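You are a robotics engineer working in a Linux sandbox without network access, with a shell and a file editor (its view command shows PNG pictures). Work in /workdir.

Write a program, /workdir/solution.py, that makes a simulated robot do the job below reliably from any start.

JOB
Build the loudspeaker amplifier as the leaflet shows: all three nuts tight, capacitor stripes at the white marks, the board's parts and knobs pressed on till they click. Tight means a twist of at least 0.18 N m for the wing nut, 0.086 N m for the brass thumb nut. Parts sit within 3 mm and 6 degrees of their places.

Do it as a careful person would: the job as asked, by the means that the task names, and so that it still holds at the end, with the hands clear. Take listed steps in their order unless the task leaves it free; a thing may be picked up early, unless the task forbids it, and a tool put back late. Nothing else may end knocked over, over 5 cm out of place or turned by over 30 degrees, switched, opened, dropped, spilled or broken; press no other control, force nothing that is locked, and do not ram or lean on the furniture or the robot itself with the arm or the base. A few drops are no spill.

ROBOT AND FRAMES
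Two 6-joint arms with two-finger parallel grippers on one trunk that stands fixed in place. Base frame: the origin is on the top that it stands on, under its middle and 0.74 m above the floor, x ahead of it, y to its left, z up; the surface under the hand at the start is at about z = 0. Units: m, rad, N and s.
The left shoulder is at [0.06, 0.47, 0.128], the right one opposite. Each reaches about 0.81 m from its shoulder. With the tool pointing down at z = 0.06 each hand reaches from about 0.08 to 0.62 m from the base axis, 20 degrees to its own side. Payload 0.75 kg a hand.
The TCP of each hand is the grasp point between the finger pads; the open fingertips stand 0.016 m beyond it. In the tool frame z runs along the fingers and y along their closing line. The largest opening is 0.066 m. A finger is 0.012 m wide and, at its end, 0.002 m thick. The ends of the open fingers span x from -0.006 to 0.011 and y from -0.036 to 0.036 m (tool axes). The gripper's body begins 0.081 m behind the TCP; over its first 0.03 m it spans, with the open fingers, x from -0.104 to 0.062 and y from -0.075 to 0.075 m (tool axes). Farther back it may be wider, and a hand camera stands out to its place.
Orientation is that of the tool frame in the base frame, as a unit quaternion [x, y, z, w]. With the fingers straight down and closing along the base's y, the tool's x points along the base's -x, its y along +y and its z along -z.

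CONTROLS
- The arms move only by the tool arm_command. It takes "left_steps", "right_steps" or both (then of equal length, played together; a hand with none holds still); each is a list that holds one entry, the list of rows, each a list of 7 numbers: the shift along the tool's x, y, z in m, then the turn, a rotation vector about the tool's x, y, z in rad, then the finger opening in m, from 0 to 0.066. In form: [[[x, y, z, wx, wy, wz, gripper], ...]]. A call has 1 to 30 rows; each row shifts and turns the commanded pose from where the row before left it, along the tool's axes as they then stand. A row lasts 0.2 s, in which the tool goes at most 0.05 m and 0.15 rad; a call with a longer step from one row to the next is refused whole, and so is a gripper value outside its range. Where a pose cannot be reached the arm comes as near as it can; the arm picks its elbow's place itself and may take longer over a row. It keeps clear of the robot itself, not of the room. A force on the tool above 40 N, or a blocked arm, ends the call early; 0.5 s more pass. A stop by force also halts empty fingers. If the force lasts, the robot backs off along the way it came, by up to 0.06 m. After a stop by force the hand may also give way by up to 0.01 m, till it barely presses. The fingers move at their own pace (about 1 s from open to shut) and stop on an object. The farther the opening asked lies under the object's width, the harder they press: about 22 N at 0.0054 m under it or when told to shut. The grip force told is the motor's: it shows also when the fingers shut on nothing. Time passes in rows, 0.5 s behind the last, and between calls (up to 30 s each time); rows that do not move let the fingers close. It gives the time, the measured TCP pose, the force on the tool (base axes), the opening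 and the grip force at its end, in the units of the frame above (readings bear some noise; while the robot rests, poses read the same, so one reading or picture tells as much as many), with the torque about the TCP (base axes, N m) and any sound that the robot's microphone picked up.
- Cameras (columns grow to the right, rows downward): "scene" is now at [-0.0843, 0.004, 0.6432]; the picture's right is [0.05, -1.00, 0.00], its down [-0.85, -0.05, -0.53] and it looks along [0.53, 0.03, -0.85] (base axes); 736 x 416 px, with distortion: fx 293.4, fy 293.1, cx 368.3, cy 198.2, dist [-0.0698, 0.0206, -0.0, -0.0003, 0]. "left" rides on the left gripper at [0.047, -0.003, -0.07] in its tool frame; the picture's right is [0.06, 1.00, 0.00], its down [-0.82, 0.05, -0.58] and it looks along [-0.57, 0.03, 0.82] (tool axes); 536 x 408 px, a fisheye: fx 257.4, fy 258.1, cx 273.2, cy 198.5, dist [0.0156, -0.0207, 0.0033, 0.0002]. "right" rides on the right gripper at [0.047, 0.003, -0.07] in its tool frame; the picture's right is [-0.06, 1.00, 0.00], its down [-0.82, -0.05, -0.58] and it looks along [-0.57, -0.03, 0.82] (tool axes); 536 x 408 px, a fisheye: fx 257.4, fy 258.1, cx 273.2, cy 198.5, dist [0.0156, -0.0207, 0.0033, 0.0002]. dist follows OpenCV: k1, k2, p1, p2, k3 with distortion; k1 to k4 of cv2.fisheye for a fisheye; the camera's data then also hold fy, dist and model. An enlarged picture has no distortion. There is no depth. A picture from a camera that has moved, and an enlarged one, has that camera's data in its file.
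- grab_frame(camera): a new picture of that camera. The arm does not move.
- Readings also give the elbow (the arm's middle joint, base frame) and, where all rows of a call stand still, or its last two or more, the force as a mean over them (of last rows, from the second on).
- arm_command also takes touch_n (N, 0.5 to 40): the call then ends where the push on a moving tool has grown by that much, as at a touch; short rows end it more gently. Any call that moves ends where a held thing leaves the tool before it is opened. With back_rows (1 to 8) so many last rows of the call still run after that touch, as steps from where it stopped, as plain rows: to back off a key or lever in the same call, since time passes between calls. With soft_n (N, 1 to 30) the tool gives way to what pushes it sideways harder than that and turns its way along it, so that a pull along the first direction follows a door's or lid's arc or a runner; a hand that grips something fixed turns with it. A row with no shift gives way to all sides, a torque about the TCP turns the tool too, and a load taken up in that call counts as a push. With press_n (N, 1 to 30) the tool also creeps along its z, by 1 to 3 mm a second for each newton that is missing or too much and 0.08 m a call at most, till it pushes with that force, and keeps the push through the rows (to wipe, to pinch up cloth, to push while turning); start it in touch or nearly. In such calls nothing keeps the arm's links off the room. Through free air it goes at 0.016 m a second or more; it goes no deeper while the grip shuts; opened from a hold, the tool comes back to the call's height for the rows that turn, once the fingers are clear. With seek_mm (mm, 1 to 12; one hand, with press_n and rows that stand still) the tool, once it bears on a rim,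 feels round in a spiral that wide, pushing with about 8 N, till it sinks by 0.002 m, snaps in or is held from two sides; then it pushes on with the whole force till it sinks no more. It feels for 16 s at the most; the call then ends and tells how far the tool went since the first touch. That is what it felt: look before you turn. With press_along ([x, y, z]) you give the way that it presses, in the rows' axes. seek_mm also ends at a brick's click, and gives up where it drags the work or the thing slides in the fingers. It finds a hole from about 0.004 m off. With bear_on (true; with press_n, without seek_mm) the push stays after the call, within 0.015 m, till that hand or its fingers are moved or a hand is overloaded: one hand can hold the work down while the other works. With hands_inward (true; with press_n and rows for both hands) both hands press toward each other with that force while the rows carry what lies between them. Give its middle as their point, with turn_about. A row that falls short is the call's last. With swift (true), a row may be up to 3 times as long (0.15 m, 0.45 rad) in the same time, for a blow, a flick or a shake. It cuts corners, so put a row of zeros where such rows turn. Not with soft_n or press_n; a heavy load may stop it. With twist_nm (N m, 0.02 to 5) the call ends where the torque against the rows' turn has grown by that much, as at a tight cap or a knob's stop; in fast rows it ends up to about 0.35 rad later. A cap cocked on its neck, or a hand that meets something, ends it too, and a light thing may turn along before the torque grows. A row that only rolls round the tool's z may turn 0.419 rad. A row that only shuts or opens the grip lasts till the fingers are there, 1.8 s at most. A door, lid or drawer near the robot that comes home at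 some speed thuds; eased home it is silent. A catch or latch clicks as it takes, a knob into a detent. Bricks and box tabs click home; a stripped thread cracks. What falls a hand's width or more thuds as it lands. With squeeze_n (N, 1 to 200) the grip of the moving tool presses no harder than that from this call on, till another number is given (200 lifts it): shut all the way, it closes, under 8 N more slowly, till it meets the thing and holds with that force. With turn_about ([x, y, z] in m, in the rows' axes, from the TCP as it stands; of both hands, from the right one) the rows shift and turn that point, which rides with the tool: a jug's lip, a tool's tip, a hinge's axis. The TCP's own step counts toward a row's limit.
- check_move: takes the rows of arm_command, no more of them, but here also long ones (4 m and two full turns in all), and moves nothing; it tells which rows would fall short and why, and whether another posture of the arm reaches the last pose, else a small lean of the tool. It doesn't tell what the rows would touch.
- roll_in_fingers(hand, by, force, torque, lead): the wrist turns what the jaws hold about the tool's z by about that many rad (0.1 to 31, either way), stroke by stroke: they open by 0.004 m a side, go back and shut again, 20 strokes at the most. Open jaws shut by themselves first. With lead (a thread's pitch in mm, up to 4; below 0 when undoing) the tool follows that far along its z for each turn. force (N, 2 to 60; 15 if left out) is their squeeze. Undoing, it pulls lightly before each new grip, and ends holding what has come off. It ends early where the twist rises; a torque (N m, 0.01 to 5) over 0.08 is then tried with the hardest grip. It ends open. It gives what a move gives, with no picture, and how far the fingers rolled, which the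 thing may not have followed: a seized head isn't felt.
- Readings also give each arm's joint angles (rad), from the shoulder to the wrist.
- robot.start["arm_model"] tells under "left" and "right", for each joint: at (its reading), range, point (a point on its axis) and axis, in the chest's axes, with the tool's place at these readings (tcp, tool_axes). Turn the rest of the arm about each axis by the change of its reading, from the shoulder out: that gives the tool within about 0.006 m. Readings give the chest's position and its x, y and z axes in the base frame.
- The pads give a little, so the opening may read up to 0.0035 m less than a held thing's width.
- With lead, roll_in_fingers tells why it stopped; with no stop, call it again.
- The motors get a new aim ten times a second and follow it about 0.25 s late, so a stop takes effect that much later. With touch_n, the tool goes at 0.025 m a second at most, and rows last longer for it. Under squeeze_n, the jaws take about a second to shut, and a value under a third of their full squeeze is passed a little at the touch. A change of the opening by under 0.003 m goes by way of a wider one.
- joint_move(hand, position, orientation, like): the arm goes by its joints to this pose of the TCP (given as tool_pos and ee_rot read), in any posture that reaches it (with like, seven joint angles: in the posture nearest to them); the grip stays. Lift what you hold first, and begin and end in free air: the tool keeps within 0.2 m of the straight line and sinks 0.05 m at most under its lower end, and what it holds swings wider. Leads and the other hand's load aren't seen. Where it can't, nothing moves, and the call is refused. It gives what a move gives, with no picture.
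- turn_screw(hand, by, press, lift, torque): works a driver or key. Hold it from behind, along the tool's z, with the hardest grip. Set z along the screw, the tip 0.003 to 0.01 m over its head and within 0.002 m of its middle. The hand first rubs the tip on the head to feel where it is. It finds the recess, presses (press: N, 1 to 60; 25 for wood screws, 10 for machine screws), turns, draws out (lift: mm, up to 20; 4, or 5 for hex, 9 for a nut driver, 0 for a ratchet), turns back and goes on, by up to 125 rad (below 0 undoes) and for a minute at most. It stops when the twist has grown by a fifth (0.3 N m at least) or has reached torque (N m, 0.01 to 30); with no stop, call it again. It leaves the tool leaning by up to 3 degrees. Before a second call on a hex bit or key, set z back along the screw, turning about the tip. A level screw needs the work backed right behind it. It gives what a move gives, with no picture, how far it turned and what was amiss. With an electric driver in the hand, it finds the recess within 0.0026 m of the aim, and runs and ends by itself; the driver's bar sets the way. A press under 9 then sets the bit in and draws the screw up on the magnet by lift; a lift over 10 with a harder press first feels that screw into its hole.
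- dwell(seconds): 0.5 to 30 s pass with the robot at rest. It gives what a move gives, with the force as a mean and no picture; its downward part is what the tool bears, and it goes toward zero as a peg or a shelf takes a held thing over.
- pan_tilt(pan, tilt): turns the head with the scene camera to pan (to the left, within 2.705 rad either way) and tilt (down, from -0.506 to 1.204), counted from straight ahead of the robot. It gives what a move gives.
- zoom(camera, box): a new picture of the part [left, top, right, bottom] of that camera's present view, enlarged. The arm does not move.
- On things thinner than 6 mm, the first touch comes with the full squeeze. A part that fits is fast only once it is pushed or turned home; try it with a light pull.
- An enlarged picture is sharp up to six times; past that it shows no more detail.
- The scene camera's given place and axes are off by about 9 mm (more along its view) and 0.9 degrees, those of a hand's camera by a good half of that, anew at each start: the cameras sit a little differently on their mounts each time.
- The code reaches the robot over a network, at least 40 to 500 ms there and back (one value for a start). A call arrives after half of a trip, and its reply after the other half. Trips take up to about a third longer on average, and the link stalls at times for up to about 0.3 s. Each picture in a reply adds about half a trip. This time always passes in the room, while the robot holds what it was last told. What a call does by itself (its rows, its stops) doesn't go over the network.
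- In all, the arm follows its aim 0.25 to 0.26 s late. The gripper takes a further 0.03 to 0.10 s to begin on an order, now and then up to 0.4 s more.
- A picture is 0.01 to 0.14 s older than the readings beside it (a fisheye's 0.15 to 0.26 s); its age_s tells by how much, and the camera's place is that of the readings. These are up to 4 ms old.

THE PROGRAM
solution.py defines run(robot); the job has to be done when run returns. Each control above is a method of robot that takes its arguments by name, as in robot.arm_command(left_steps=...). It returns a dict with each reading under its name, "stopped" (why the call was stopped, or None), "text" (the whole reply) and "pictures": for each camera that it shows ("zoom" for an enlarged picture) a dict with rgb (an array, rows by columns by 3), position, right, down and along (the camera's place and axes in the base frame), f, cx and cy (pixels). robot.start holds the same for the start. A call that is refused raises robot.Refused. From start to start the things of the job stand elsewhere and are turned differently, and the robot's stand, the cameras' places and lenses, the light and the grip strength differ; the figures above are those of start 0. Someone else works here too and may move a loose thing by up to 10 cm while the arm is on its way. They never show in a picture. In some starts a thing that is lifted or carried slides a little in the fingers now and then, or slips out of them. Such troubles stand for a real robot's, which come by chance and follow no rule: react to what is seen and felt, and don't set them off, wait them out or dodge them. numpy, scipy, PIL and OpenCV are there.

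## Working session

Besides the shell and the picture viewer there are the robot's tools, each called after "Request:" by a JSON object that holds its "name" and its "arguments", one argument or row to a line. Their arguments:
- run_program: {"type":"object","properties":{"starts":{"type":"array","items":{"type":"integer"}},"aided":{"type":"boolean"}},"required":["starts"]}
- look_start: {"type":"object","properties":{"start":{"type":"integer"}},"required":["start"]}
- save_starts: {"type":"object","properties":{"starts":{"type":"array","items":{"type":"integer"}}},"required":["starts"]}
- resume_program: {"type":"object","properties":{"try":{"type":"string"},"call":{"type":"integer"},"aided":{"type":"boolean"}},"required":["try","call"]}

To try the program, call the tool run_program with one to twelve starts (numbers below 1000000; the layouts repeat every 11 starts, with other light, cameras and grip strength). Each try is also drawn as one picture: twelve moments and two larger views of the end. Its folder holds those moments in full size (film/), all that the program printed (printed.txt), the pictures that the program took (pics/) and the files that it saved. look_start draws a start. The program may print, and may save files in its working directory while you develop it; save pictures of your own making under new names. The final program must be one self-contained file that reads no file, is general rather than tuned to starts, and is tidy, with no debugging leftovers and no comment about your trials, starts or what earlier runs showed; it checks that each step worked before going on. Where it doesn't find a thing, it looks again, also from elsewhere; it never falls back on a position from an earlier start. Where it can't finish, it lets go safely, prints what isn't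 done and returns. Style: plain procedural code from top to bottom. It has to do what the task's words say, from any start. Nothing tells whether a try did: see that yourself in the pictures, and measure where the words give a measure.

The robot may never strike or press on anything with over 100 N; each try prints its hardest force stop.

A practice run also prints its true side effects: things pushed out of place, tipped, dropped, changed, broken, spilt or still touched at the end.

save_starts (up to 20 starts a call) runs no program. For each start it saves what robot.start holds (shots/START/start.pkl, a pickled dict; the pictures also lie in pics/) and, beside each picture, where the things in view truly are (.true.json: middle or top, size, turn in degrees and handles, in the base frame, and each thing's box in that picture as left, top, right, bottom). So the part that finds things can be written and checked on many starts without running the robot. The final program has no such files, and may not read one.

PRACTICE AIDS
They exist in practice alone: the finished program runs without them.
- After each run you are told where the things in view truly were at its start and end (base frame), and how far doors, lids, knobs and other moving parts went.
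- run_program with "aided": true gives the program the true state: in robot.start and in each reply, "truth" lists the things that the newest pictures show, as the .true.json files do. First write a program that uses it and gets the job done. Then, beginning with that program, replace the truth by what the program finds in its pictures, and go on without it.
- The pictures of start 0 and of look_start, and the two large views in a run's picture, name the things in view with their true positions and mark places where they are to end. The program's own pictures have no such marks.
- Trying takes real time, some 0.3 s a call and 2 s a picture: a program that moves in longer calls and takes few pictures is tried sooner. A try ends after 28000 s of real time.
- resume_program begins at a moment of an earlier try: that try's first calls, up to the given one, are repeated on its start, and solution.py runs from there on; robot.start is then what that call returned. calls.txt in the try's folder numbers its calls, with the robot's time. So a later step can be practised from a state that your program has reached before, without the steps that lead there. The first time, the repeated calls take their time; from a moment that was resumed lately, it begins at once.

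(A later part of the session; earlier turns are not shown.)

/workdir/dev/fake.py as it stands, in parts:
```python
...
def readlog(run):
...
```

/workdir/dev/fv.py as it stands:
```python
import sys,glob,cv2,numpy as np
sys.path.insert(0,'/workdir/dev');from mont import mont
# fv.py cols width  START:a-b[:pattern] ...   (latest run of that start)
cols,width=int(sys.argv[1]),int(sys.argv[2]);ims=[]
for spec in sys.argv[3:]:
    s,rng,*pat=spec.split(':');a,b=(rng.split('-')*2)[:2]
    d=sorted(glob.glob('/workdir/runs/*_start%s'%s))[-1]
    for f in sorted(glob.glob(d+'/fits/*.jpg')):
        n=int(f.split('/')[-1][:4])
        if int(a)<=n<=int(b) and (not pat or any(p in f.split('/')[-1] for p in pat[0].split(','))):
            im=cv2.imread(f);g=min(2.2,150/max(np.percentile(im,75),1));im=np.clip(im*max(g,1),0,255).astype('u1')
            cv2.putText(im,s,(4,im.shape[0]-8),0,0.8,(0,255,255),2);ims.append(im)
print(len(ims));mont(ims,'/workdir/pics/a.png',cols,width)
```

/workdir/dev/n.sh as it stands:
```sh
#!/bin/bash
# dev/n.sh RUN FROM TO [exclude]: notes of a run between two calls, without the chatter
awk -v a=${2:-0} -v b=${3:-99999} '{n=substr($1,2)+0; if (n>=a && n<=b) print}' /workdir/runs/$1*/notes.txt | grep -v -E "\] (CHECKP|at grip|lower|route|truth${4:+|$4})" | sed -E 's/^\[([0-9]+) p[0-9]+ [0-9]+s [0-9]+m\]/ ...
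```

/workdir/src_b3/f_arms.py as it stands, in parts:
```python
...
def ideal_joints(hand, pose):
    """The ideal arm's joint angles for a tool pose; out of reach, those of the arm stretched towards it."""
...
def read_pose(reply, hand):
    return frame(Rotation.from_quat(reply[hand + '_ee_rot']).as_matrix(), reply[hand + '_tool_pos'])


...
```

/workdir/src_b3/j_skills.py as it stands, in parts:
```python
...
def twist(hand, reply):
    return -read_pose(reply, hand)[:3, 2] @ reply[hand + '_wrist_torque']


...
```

View /workdir/pics/a.png

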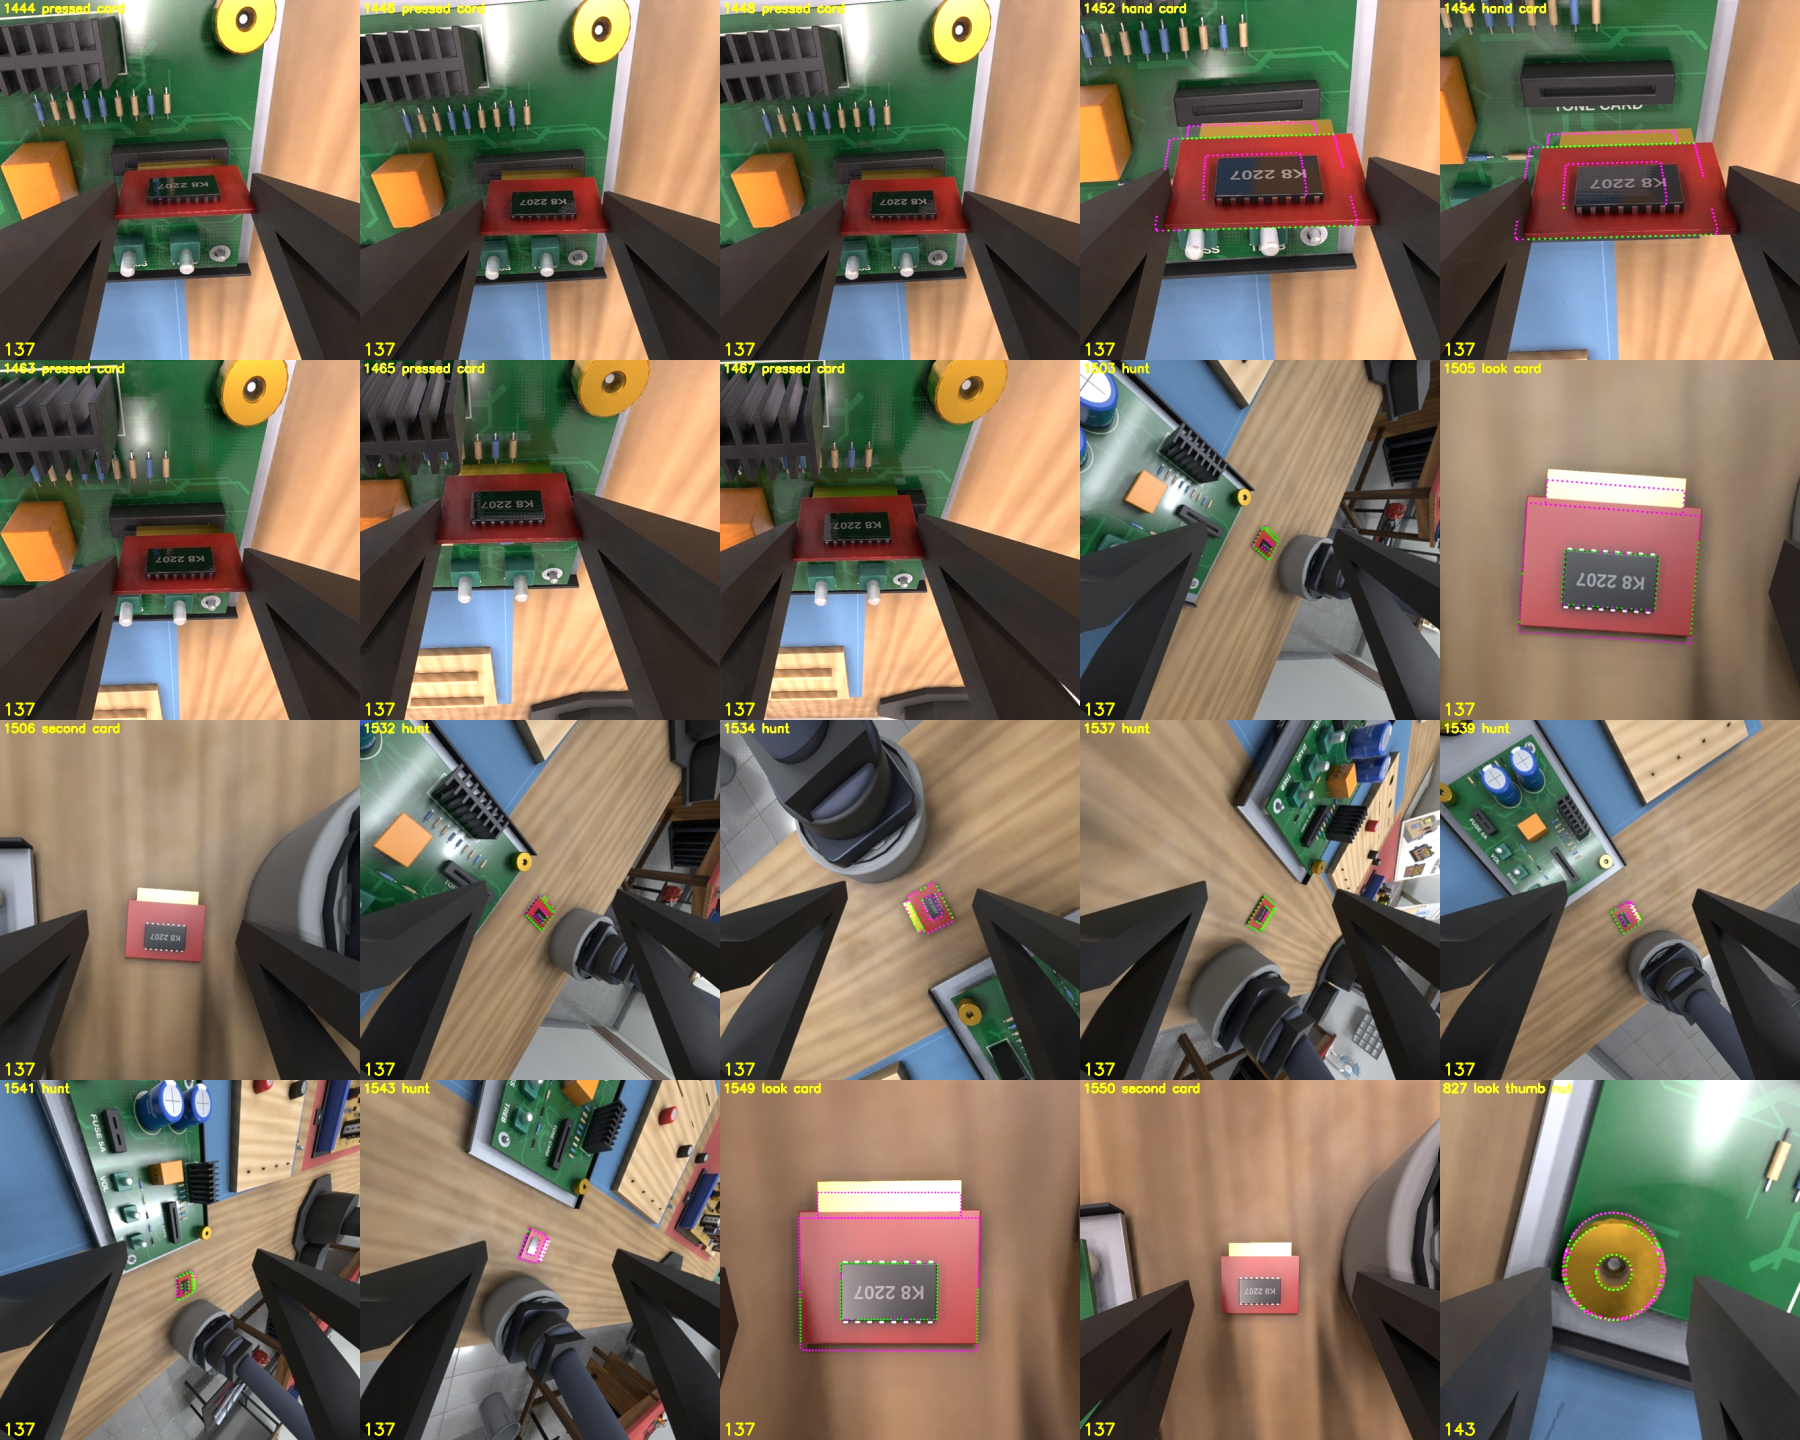

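```bash
cd /workdir && cat > dev/w3.py <<'EOF'
import sys,re,glob
for d in sorted(glob.glob('runs/%s_start*'%sys.argv[1])):
    cur=[];last=None;kind=''
    for l in open(d+'/notes.txt'):
        t=l.split('] ',1)[1].split()
        if t[0]=='MOVE': kind=t[1]
        if t[0]=='tighten': cur.append(float(t[1]));continue
        if cur and t[0] not in('SOUND',):
            if len(cur)>6 or max(cur)>0.12: print(d[-3:],l.split()[0][1:],kind[:5],'h',last,'n',len(cur),' '.join('%d'%round(100*x) for x in cur),'| more' if t[0] in('regrip',) else '| END')
            cur=[]
        if t[0]=='turn': last=t[t.index('h')+1]
        if t[0]=='SEATED' and 'nut' in l[:50]: print('      seated',' '.join(t[3:5]),'fast',t[7], re.findall(r'\[(0\.0\d+), 0\.0\d+\], ',l)) if t[7]!='0' else None
EOF
python3 dev/w3.py 024 | cut -c1-190
```

```text
135 293 wing h -1.81 n 28 4 15 21 17 21 22 23 22 28 20 26 19 25 21 25 23 23 23 25 21 24 26 29 24 25 28 28 25 | END
      seated 0.353 -1.39 fast 1 ['0.044']
135 545 thumb h 0.454 n 10 15 14 18 18 9 11 18 14 17 9 | END
      seated 0.448 -0.172 fast 1 ['0.022']
135 639 thumb h 0.0198 n 7 14 20 11 9 18 15 14 | END
      seated 0.403 2.43 fast 1 ['0.022', '0.022']
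136 285 wing h -1.09 n 11 8 21 29 28 18 22 21 25 24 19 25 | END
      seated 0.519 -1.22 fast 1 ['0.044']
136 548 thumb h 0.523 n 16 6 16 16 14 14 18 18 18 19 14 16 16 16 13 16 11 | END
      seated 0.486 -2.56 fast 1 ['0.014', '0.022']
136 655 thumb h -1 n 10 3 10 13 20 9 19 20 9 17 3 | END
      seated 0.303 0.137 fast 1 ['0.022', '0.022']
137 1029 thumb h -0.57 n 10 9 19 10 20 20 16 12 14 15 9 | END
      seated 0.435 0.0543 fast 1 ['0.014', '0.022']
137 1151 thumb h 0.482 n 7 7 16 9 17 16 12 12 | END
      seated 0.312 -0.527 fast 1 ['0.022', '0.022']
138 295 wing h -1.95 n 34 3 8 17 18 13 20 17 21 18 15 25 16 27 18 18 19 16 25 24 24 24 28 29 28 25 22 26 27 29 20 30 23 29 30 | END
      seated 0.608 -0.441 fast 1 ['0.044']
138 625 thumb h 0.957 n 10 10 10 9 10 12 8 11 4 8 2 | more
138 663 thumb h -0.444 n 10 13 18 16 16 19 10 14 20 19 12 | END
      seated 0.467 -0.107 fast 1 ['0.022', '0.014']
138 771 thumb h -1.39 n 8 6 13 10 17 13 7 15 12 | END
      seated 0.275 0.124 fast 1 ['0.022', '0.022']
139 400 wing h -1.33 n 32 6 11 11 12 23 17 22 12 25 27 26 26 16 21 26 28 24 25 22 22 19 28 28 24 27 20 29 30 21 24 20 26 | more
139 445 wing h -1.47 n 34 9 16 25 24 24 20 8 22 17 22 18 19 15 17 16 18 22 23 21 24 23 21 21 24 20 24 28 18 21 22 23 26 25 27 | END
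      seated 0.24 -3 fast 1 ['0.044']
139 675 thumb h 1.32 n 13 7 11 13 3 11 7 12 12 13 12 3 3 2 | more
139 697 thumb h 0.856 n 5 10 8 14 10 14 | END
      seated 0.408 0.47 fast 1 ['0.022', '0.014']
139 818 thumb h 0.807 n 13 15 12 12 17 14 18 17 19 13 18 18 10 19 | END
      seated 0.334 -0.892 fast 1 ['0.022', '0.022']
140 341 wing h -0.804 n 32 10 16 14 17 16 20 20 18 21 16 21 18 22 22 21 22 21 20 20 25 18 24 27 30 22 25 18 19 19 22 21 28 | more
140 359 wing h -0.959 n 13 15 16 18 11 14 19 13 13 7 6 9 9 7 | more
140 381 wing h -0.967 n 8 17 15 21 23 30 22 25 27 | END
      seated 0.377 -0.075 fast 1 ['0.044']
140 677 thumb h -0.65 n 8 9 10 19 19 10 18 18 8 | END
      seated 0.326 -0.136 fast 1 ['0.022', '0.014']
140 817 thumb h 0.621 n 10 4 14 12 19 16 14 19 18 9 16 | END
      seated 0.321 -0.0848 fast 1 ['0.022', '0.022']
141 307 wing h -1.77 n 36 7 11 7 10 16 10 13 11 11 17 15 16 13 18 16 20 18 18 23 20 16 21 17 17 13 12 10 11 25 17 19 22 23 28 24 23 | END
      seated 0.434 -0.664 fast 1 ['0.044']
141 538 thumb h -0.741 n 7 3 12 12 19 18 18 7 | END
      seated 0.423 -0.215 fast 1 ['0.022']
141 633 thumb h 0.79 n 7 4 16 16 16 16 14 14 | END
      seated 0.399 0.21 fast 1 ['0.022', '0.022']
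142 351 wing h -1.18 n 38 6 9 15 22 20 18 20 20 16 5 18 18 20 21 18 19 23 20 24 19 26 25 16 28 20 18 22 30 17 28 24 16 21 24 22 23 28 32 | END
      seated 0.289 0.0699 fast 1 ['0.044']
142 636 thumb h 0.943 n 6 7 15 12 10 15 13 | END
      seated 0.447 -0.421 fast 1 ['0.022']
142 729 thumb h 1.47 n 15 4 10 10 12 15 14 18 16 13 17 19 20 20 17 12 | END
      seated 0.368 0.143 fast 1 ['0.022', '0.022']
143 309 wing h -1.45 n 33 16 12 16 16 17 21 19 18 22 19 18 17 17 14 15 17 14 16 21 25 22 25 25 24 24 28 21 17 29 24 22 23 30 | END
      seated 0.522 -0.957 fast 1 ['0.044']
143 643 thumb h 0.0853 n 6 10 19 12 15 13 10 | END
      seated 0.44 2.41 fast 1 ['0.014', '0.022']
143 784 thumb h 4.2 n 28 10 14 12 10 10 13 7 11 10 12 13 7 11 6 16 12 11 8 7 7 15 9 10 9 11 7 6 7 | more
143 905 thumb h -0.101 n 15 9 11 11 12 14 16 15 16 16 13 17 19 17 19 7 | END
      seated 0.38 0.602 fast 1 ['0.022', '0.022']
144 684 thumb h 0.831 n 13 11 16 12 15 16 10 15 15 13 16 14 18 18 | END
      seated 0.463 -0.0781 fast 1 ['0.022']
144 777 thumb h 1.16 n 6 15 5 10 10 7 -1 | more
144 803 thumb h 0.216 n 5 11 13 15 13 19 | END
      seated 0.516 0.137 fast 1 ['0.022', '0.022']
145 287 wing h -1.61 n 29 2 12 27 20 21 24 19 26 28 14 19 21 22 28 27 22 24 21 24 20 14 27 17 22 23 29 23 22 23 | END
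      seated 0.346 -2.34 fast 1 ['0.044']
145 555 thumb h -0.833 n 4 21 18 18 18 | END
      seated 0.46 1.4 fast 1 ['0.014', '0.022']
145 688 thumb h -0.575 n 10 13 12 13 16 15 17 15 17 8 7 | END
      seated 0.306 0.377 fast 1 ['0.022', '0.022']
154 415 wing h -0.157 n 25 13 18 21 19 17 14 15 12 15 14 19 18 16 19 27 26 21 26 26 27 29 22 24 22 24 | END
      seated 0.322 4.08 fast 1 ['0.044']
154 444 wing h 4.08 n 7 7 8 15 25 22 22 30 | END
      seated 0.512 -0.825 fast 2 ['0.044']
154 756 thumb h -0.0163 n 11 8 17 18 20 18 18 19 15 19 20 10 | END
      seated 0.429 0.56 fast 1 ['0.014', '0.022']
154 885 thumb h 1.43 n 16 5 8 12 14 11 18 11 20 11 19 16 15 17 17 18 18 | END
      seated 0.485 -0.0379 fast 1 ['0.022', '0.022']
```

```bash
cd /workdir && cat > dev/w4.py <<'EOF'
exec(open('dev/fake.py').read())
for a in sys.argv[1:]:
    s,lo,hi=a.split(':');L=readlog('024_start'+s);out=[]
    for e in L:
        if e['what']=='call' and int(lo)<=e['n']<=int(hi) and e['control']=='arm_command':
            h=[k for k in e['arguments'] if k.endswith('_steps')][0][:-6];r=e['reply'];rows=e['arguments'][h+'_steps'][0]
            q=ideal_joints(h,read_pose(r,h))[5]
            out.append('%s%d/%d'%('*' if abs(sum(x[5] for x in rows))>1e-6 else '',round(100*twist(h,r)),round(q*1000)))
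    print(a,' '.join(out))
EOF
python3 dev/w4.py 135:248:291 145:537:553 136:268:283 143:626:641 141:260:305 154:428:442
```

```text
135:248:291 *-1/573 -3/572 *-4/-2581 -3/-2584 *3/561 5/565 *-4/-2596 4/-2611 *-14/-1819 *4/-1820 *15/-1804 *21/-1784 *17/-1754 *21/-1732 *22/-1702 *23/-1679 *22/-1656 *28/-1631 *20/-1607 *26/-1584 *19/-1561 *25/-1532 *21/-1511 *25/-1488 *23/-1459 *23/-1435 *23/-1408 *25/-1388 *21/-1363 *24/-1331 *26/-1313 *29/-1294 *24/-1269 *25/-1240 *28/-1218 *38/-1198 32/-1190 31/-1189 28/-1187 *41/-1170 35/-1166 29/-1163 25/-1161 *3/-1168
145:537:553 *29/1629 23/1637 17/1638 21/1643 *29/1649 21/1659 16/1664 18/1667 *27/1676 20/1684 22/1688 18/1692 *28/1703 26/1711 20/1715 18/1715 *-3/1698
136:268:283 27/-943 21/-941 *25/-913 *31/-893 31/-889 29/-887 24/-883 *35/-874 34/-867 27/-864 19/-862 *38/-853 30/-846 29/-842 25/-840 *-5/-846
143:626:641 19/-1645 13/-1640 12/-1640 *22/-1623 15/-1618 11/-1614 15/-1613 *21/-1600 14/-1593 7/-1591 13/-1589 *24/-1576 17/-1567 16/-1566 10/-1564 *-6/-1563
141:260:305 *7/-1817 *11/-1796 *7/-1773 *10/-1750 *16/-1721 *10/-1699 *13/-1674 *11/-1648 *11/-1624 *17/-1598 *15/-1576 *16/-1550 *13/-1527 *18/-1499 *16/-1478 *20/-1454 *18/-1431 *18/-1401 *23/-1380 *20/-1355 *16/-1328 *21/-1302 *17/-1277 *17/-1245 *13/-1221 *12/-1197 *10/-1178 *11/-1143 *25/-1129 *17/-1104 *19/-1080 *22/-1058 *30/-1038 30/-1032 24/-1028 23/-1026 *28/-1006 *40/-989 34/-982 27/-980 24/-978 *36/-964 31/-960 26/-958 23/-954 *-9/-956
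154:428:442 *15/-635 *25/-624 *36/-606 28/-597 23/-593 22/-590 *32/-581 30/-576 26/-572 22/-570 *41/-561 38/-558 32/-553 30/-549 *3/-560
```

```bash
cd /workdir && for d in runs/02[1-4]_start*; do echo "${d: -3} $(grep -E "MOVE wing|in hand wing nut still|sunk|FUMBLE|TROUBLE wing|MOVE spacer" $d/notes.txt | sed -n '/MOVE wing/,/MOVE spacer/p' | awk '/MOVE wing/{printf "%s/%s/w%s ", $10,$(NF-3),$(NF-1)*1000} /in hand/{printf "%.2f ", $10} /FUMBLE/{printf "F "} /TROUBLE/{printf "T "}')"; done | cut -c1-170
```

```text
110 seat/0/w13 
111 rest/0/w32 seat/0/w32 
112 seat/0/w13 
113 
114 
115 
116 seat/0/w13 
117 rest/10/w13 seat/0/w13 
118 rest/0/w13 seat/0/w13 
119 rest/0/w32 seat/0/w32 
120 rest/0/w32 seat/0/w32 
121 seat/0/w13 0.31 0.35 
122 rest/0/w32 0.12 0.15 seat/0/w13 0.32 0.34 
123 seat/0/w13 0.34 0.32 
124 rest/0/w13 0.41 0.36 seat/0/w13 0.41 0.41 
125 rest/0/w13 0.29 0.32 seat/0/w13 0.44 0.39 
126 rest/10/w13 rest/0/w13 0.34 0.33 seat/0/w32 0.09 0.12 F seat/0.545/w32 0.08 T seat/0/w32 0.17 0.24 
127 seat/0/w13 0.28 0.40 
128 rest/10/w13 0.41 0.41 seat/0/w13 0.40 0.35 
129 rest/0/w13 0.28 0.23 seat/0/w13 0.45 0.41 
130 
131 rest/0/w32 0.25 0.24 seat/0/w13 0.20 0.26 
132 seat/0/w13 T seat/0/w13 0.32 0.41 
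134 seat/0/w13 T seat/0/w13 0.31 0.31 
135 rest/0/w13 0.32 0.29 seat/0/w13 0.38 0.40 
136 rest/0/w13 0.31 0.34 seat/0/w13 0.35 0.35 
137 rest/15/w13 T rest/5/w13 T rest/10/w13 T rest/20/w13 T rest/10/w13 T 
138 seat/0/w13 0.34 0.37 
139 rest/10/w13 0.35 0.35 seat/0/w13 0.42 0.35 
140 rest/0/w13 T rest/0/w13 0.27 0.30 seat/0/w13 0.42 0.36 
141 rest/0/w13 0.34 0.35 seat/0/w13 seat/0/w13 0.38 0.32 
142 rest/0/w32 T rest/0/w32 0.25 0.24 seat/0/w13 0.26 0.31 
143 seat/0/w13 0.33 0.34 
144 rest/0/w32 0.24 0.27 seat/0/w32 0.13 0.11 T T T T T 
145 seat/0/w13 0.26 0.27 
154 seat/0/w13 0.30 0.36 F seat/0.492/w13 0.32 F rest/9.44/w13 0.31 rest/22.7/w13 0.46 seat/0/w13 0.30 0.30 F seat/0.267/w13 0.27 rest/17.7/w13 0.43 seat/0/w13 0.31 0.33 
```

```bash
cd /workdir && W=150 dev/n.sh 024_start137 1780 1853 "regrip|tighten|sink [0-9-]|fixture|offered|turn |SOUND|seat (chassis|board)|stroke" | cut -c1-130 | head -14; W=150 dev/n.sh 024_start138 895 935 "fixture" | head -12;  W=150 dev/n.sh 024_start135 425 462 "fixture" | head -12; W=150 dev/n.sh 024_start139 195 230 "fixture" | head -12; python3 dev/fv.py 6 1800 137:1780-1853:fuse 138:895-935:look,second 135:425-462:look,second 139:195-230:look,second
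```

```text
1780 find card 0 []
1780 found card 1 []
1780 TRUE [('red tone car', [0.09, 0.001, 0.003], [0.0, 0.006], -6.0, 90)]
1780 MOVE fuse right 3.73 rest [0.4 -0.23 0.02] lean 100 w 0.0188 None
1782 look fuse 0.699 1 [-0.99 1.25 0.97 4.03 27.48 6.07]
1788 shut 0 18.8 [-0.11 -0.53 -1.92 2.1 7.51 0.01]
1788 TROUBLE fuse the fuse is not where it was
1812 find card 0 []
1812 found card 1 []
1812 find fuse 1 [0.42]
1812 found fuse 1 [array([0.5 , -0.09, 0. ])]
1812 TRUE []
1812 MOVE fuse right 3.73 rest [0.4 -0.23 0.02] lean 100 w 0.0188 None
1814 look fuse 0.695 1 [-1.08 1.15 1.19 4.61 27.08 3.65]
895 SOUND ['the right tool went since the first touch: [-0.0002, 0.0, -0.0033]', 'heard: snap', 'stopped in row 3 (right hand): it sank and bears agai
895 pressed 6 True [0.81 -1.16 1.26]
899 MOVE fuse left 3.51 rest [0.07 0.14 0. ] lean 90 w 0.0188 None
902 look fuse 0 0 [0. 0. 0. 0. 0. 0.]
903 find fuse 0 []
903 second look 0 []
903 TROUBLE fuse the fuse is not where it was
924 find fuse 1 [0.79]
924 found fuse 1 [array([0.42, 0.14, 0. ])]
924 TRUE []
924 MOVE fuse left 3.51 rest [0.07 0.14 0. ] lean 90 w 0.0188 None
926 look fuse 0.655 1 [-0.5 -0.48 0.51 -23.3 12.06 -3.69]
427 seat chassis 0.715 0.765 291 [0.1 -0.17 0.15 -0.01 -0.06 -0.05]
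428 look board 0.374 0.828 [0.12 -0.1 0.7 2.94 -0.36 -1.71]
428 SEATED board 0.374 0.658 0.154 0.18 1 [('green amplif', [0.309, 0.009, 0.031], [0.02, 0.042], -84.0, 0)]
428 MOVE thumb nut right 0.000387 seat [0.37 -0.06 0.02] lean 0 w 0.016 None
431 look thumb nut 0 0 [0. 0. 0. 0. 0. 0.]
432 find thumb nut 1 [0.0, 0.0]
432 second look 9.48e-07 []
432 TROUBLE thumb nut the thumb nut is not where it was
456 find thumb nut 1 [0.72]
456 found thumb nut 1 [array([0.24, -0.25, 0.01])]
456 TRUE [('brass thumb ', [0.093, -0.046, 0.007], [0.0, 0.013], -11.0, 0), ('brass thumb ', [0.239, -0.245, 0.021], [0.014, 0.027], -15.0, 0)]
456 MOVE thumb nut right 0.000961 seat [0.37 -0.06 0.02] lean 0 w 0.016 None
198 find disc 4 [0.22, 0.81, 0.0, 0.1]
198 found disc 1 [array([0.36, 0.25, -0. ])]
198 TRUE [('clamp disc', [0.365, 0.255, 0.006], [-0.001, 0.013], -95.0, 11)]
198 MOVE disc left 0.0191 seat [0.27 0.13 0.04] lean 5 w 0.044 None
200 look disc 0.232 0.989 [-2.07 -3.62 0.05 11.38 12.85 12.95]
201 find disc 1 [0.68]
201 second look 0.864 [(0.68, array([-0., 0., -0., -2., -196., 1267.]))]
201 TROUBLE disc the disc is not where it was
222 find disc 4 [0.19, 0.52, 0.0, 0.11]
222 found disc 1 [array([0.36, 0.25, -0. ])]
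222 TRUE [('clamp disc', [0.365, 0.255, 0.006], [-0.001, 0.013], -95.0, 11)]
222 MOVE disc left 0.0195 seat [0.27 0.13 0.04] lean 5 w 0.044 None
13
```

View /workdir/pics/a.png

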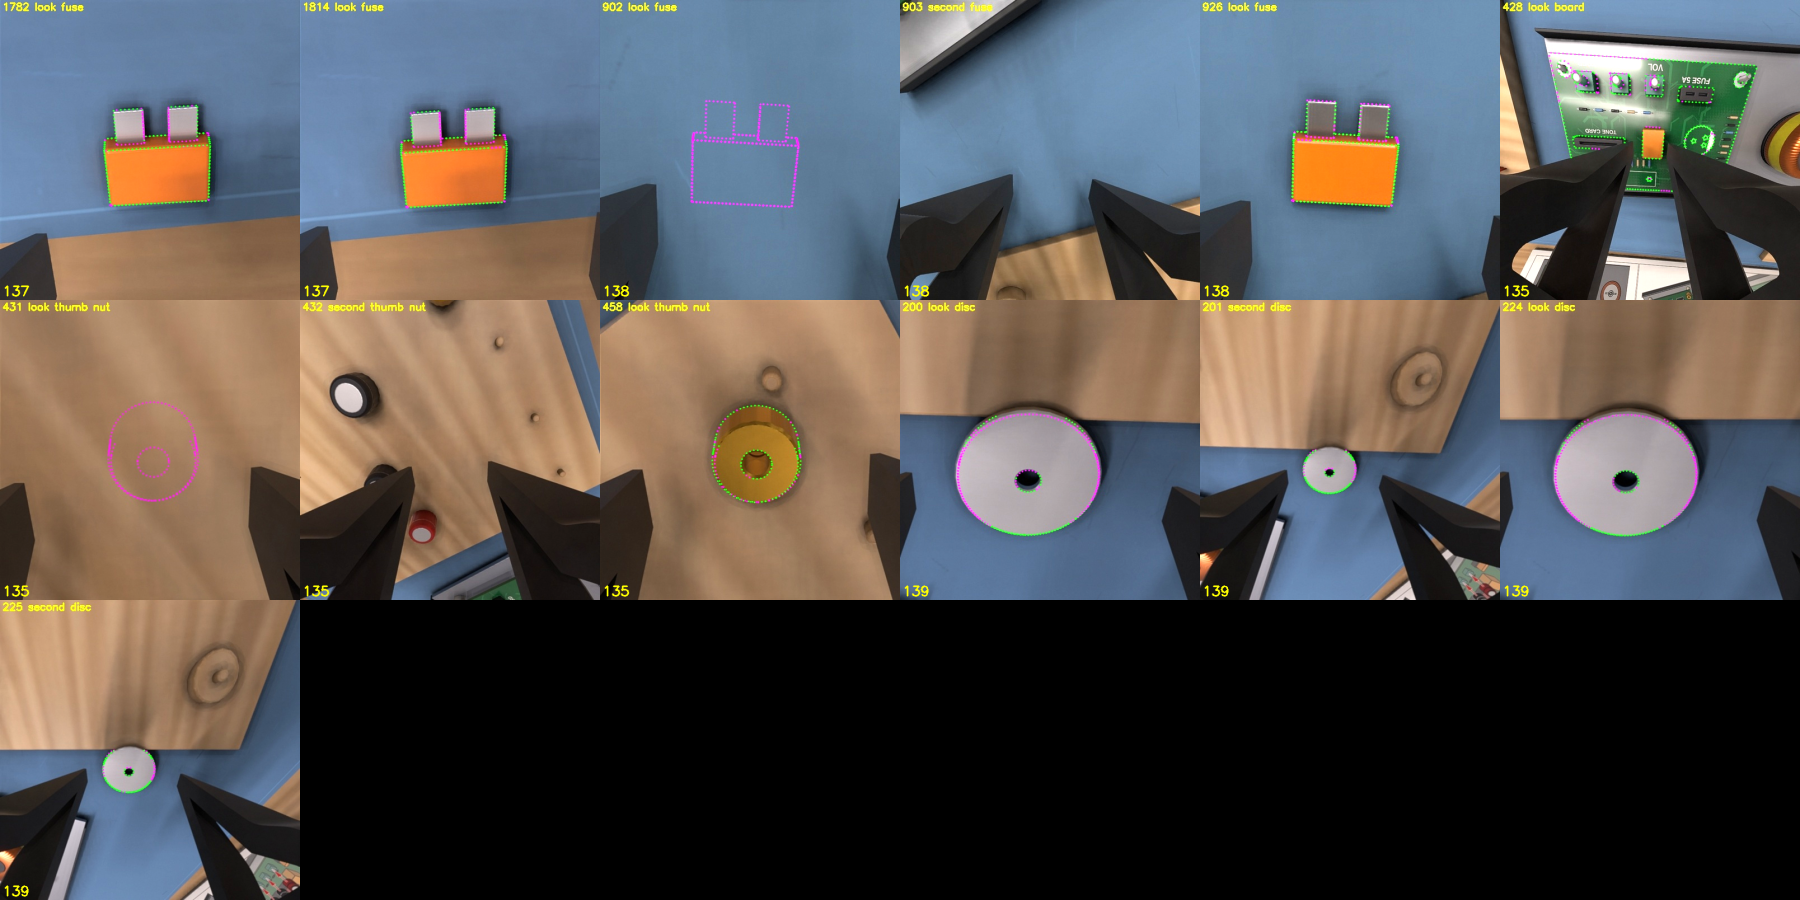

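```bash
cd /workdir; wc -l src/*.py; cat mk.sh; cat src/a_geometry.py src/b_shapes.py
```

```text
    79 src/a_geometry.py
    87 src/b_shapes.py
   119 src/c_parts.py
   246 src/d_vision.py
   338 src/e_survey.py
   201 src/f_arms.py
   155 src/g_clearance.py
   282 src/h_sight.py
   205 src/i_plan.py
   431 src/j_skills.py
   126 src/k_job.py
  2269 total
#!/bin/sh
cd /workdir; cat "$@" > solution.py; python3 -m py_compile solution.py
"""Builds the loudspeaker amplifier from the loose parts on the bench.

Poses are 4x4 matrices in the base frame, in metres. Part drawings are in millimetres.
"""
import cv2
import numpy as np
from numpy.linalg import inv, norm
from scipy.optimize import least_squares
from scipy.spatial.transform import Rotation

MM = 0.001
UP = np.array([0.0, 0.0, 1.0])


# ---------------------------------------------------------------- geometry

def rotation(vector):
    return cv2.Rodrigues(np.asarray(vector, float))[0]


def rotation_vector(pose):
    return cv2.Rodrigues(np.ascontiguousarray(pose[:3, :3]))[0].ravel()


def frame(turn=None, place=(0, 0, 0)):
    pose = np.eye(4)
    if turn is not None:
        pose[:3, :3] = turn[:3, :3]
    pose[:3, 3] = place
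    return pose


def shift(x=0.0, y=0.0, z=0.0):
    return frame(None, (x, y, z))


def about_x(angle):
    c, s = np.cos(angle), np.sin(angle)
    return np.array([[1, 0, 0, 0], [0, c, -s, 0], [0, s, c, 0], [0, 0, 0, 1.0]])


def about_y(angle):
    c, s = np.cos(angle), np.sin(angle)
    return np.array([[c, 0, s, 0], [0, 1, 0, 0], [-s, 0, c, 0], [0, 0, 0, 1.0]])


def about_z(angle):
    c, s = np.cos(angle), np.sin(angle)
    return np.array([[c, -s, 0, 0], [s, c, 0, 0], [0, 0, 1, 0], [0, 0, 0, 1.0]])


def moved(pose, points):
    return np.asarray(points, float) @ pose[:3, :3].T + pose[:3, 3]


def nudged(pose, twist):
    """The pose shifted by twist[:3] and turned about its own origin by twist[3:] (base axes)."""
    return frame(rotation(twist[3:]) @ pose[:3, :3], pose[:3, 3] + twist[:3])


def twist_between(start, end):
    return np.r_[end[:3, 3] - start[:3, 3], rotation_vector(end[:3, :3] @ start[:3, :3].T)]


def unit(vectors):
    return vectors / (norm(vectors, axis=-1, keepdims=True) + 1e-12)


def heading(pose):
    return np.arctan2(pose[1, 0], pose[0, 0])


def angle_between(a, b):
    return np.arccos(np.clip(unit(a) @ unit(b), -1, 1))


def wrapped(angle):
    return (angle + np.pi) % (2 * np.pi) - np.pi


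# ---------------------------------------------------------------- drawings of the things

# Hue (degrees), saturation and brightness ranges of each paint in a white-balanced picture.
PAINTS = {
    'any': (0, 360, 0.0, 1.0, 0.0, 2.0),
    'side': (0, 360, 0.0, 1.0, 0.0, 2.0),
    'black': (0, 360, 0.0, 0.6, 0.0, 0.27),
    'white': (0, 360, 0.0, 0.25, 0.42, 2.0),
    'white end': (0, 360, 0.0, 0.34, 0.33, 2.0),
    'grey': (0, 360, 0.0, 0.2, 0.33, 2.0),
    'metal': (0, 360, 0.0, 0.26, 0.22, 2.0),
    'shade': (0, 360, 0.0, 1.0, 0.0, 0.5),
    'pale': (270, 575, 0.0, 0.6, 0.1, 2.0),
    'red': (354, 373, 0.6, 1.0, 0.2, 2.0),
    'orange': (18, 26, 0.42, 1.0, 0.25, 2.0),
    'amber': (20, 33, 0.6, 1.0, 0.3, 2.0),
    'copper': (16, 26, 0.6, 1.0, 0.2, 2.0),
    'brass': (34, 48, 0.62, 1.0, 0.2, 2.0),
    'yellow': (47, 64, 0.55, 1.0, 0.25, 2.0),
    'green': (118, 150, 0.3, 1.0, 0.12, 2.0),
    'teal': (152, 185, 0.3, 1.0, 0.12, 2.0),
    'blue': (218, 260, 0.25, 1.0, 0.15, 2.0),
    'mat': (200, 213, 0.3, 0.55, 0.15, 2.0),
    'wood': (27, 40, 0.28, 0.52, 0.2, 2.0),
}
# An end face has a paint of its own, so that its rim counts as an edge.
PAINTS.update({name + ' end': PAINTS[name] for name in ('brass', 'orange')})
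PAINT = {name: index for index, name in enumerate(PAINTS)}
PAINT_RANGES = np.array(list(PAINTS.values()), np.float32)
BLOCK_FACES = ((0, 3, 1), (4, 5, 7), (0, 1, 4), (1, 2, 5), (2, 3, 6), (3, 0, 7))
BLOCK_EDGES = ((4, 5), (5, 6), (6, 7), (7, 4), (0, 1), (1, 2), (2, 3), (3, 0), (0, 4), (1, 5), (2, 6), (3, 7))


def block(paint, bottom, top, radius=0.0):
    """A convex solid between two quadrilaterals; with a radius, the upright cylinder inside it."""
    return PAINT[paint], np.array([*bottom, *top], float) * MM, radius * MM


def box(paint, x, y, length, width, low, high, radius=0.0):
    corners = [(x + a * length / 2, y + b * width / 2) for a, b in ((-1, -1), (1, -1), (1, 1), (-1, 1))]
    return block(paint, [(*c, low) for c in corners], [(*c, high) for c in corners], radius)


def rod(paint, x, y, diameter, low, high):
    return box(paint, x, y, diameter, diameter, low, high, diameter / 2)


def edge_points(corners, radius, pitch):
    """Points along a solid's edges: place, direction, rank along the edge, side (for a cylinder's flanks)."""
    flat = norm(corners[4] - corners[0]) < 0.25 * MM
    lines = [(corners[a], corners[b], 0) for a, b in BLOCK_EDGES[:4 if flat else 12]]
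    runs = []
    if radius:
        low, high = corners[:4].mean(0), corners[4:].mean(0)
        lines = [] if flat else [(low, high, -1), (low, high, 1)]
        count = max(12, int(2 * np.pi * radius / pitch + 0.37))
        angle = np.arange(count) * 2 * np.pi / count
        out = np.c_[np.cos(angle), np.sin(angle), 0 * angle]
        for middle in [high] if flat else [high, low]:
            runs.append(np.c_[middle + radius * out, np.cross(UP, out), np.arange(count), 0 * angle])
    for start, end, side in lines:
        count = int(norm(end - start) / pitch + 0.37)
        rank = np.arange(count)
        runs.append(np.c_[start + np.outer((rank + 0.5) / max(count, 1), end - start),
                          np.tile(unit(end - start), (count, 1)), rank - count // 2, np.full(count, side)])
    return np.vstack(runs)


def shape_of(solids, pitch=0.5, edges_above=-999.0):
    """Packs solids into arrays for ray casting and, given a pitch, for drawing their edges (above a height)."""
    corners = np.array([solid[1] for solid in solids])
    middle = corners.mean(1)
    faces = corners[:, np.array(BLOCK_FACES)]
    normal = unit(np.cross(faces[:, :, 1] - faces[:, :, 0], faces[:, :, 2] - faces[:, :, 0]))
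    normal *= np.sign(((faces[:, :, 0] - middle[:, None]) * normal).sum(2))[..., None]
    low, high = corners.min((0, 1)), corners.max((0, 1))
    shape = dict(paint=np.array([solid[0] for solid in solids]), radius=np.array([solid[2] for solid in solids]),
                 middle=middle, extent=norm(corners - middle[:, None], axis=2).max(1), normal=normal,
                 offset=(faces[:, :, 0] * normal).sum(2), corners=corners, low=low, high=high, centre=(low + high) / 2, size=norm(high - low) / 2)
    if pitch:
        runs = [edge_points(solid[1], solid[2], pitch * MM) for solid in solids]
        runs = [run[run[:, 2] > edges_above * MM] for run in runs]
        points = np.vstack(runs)
        shape.update(point=points[:, :3], direction=points[:, 3:6], rank=points[:, 6].astype(int), side=points[:, 7],
                     pitch=pitch * MM, owner=np.repeat(np.arange(len(solids)), [len(run) for run in runs]))
    return shape
```

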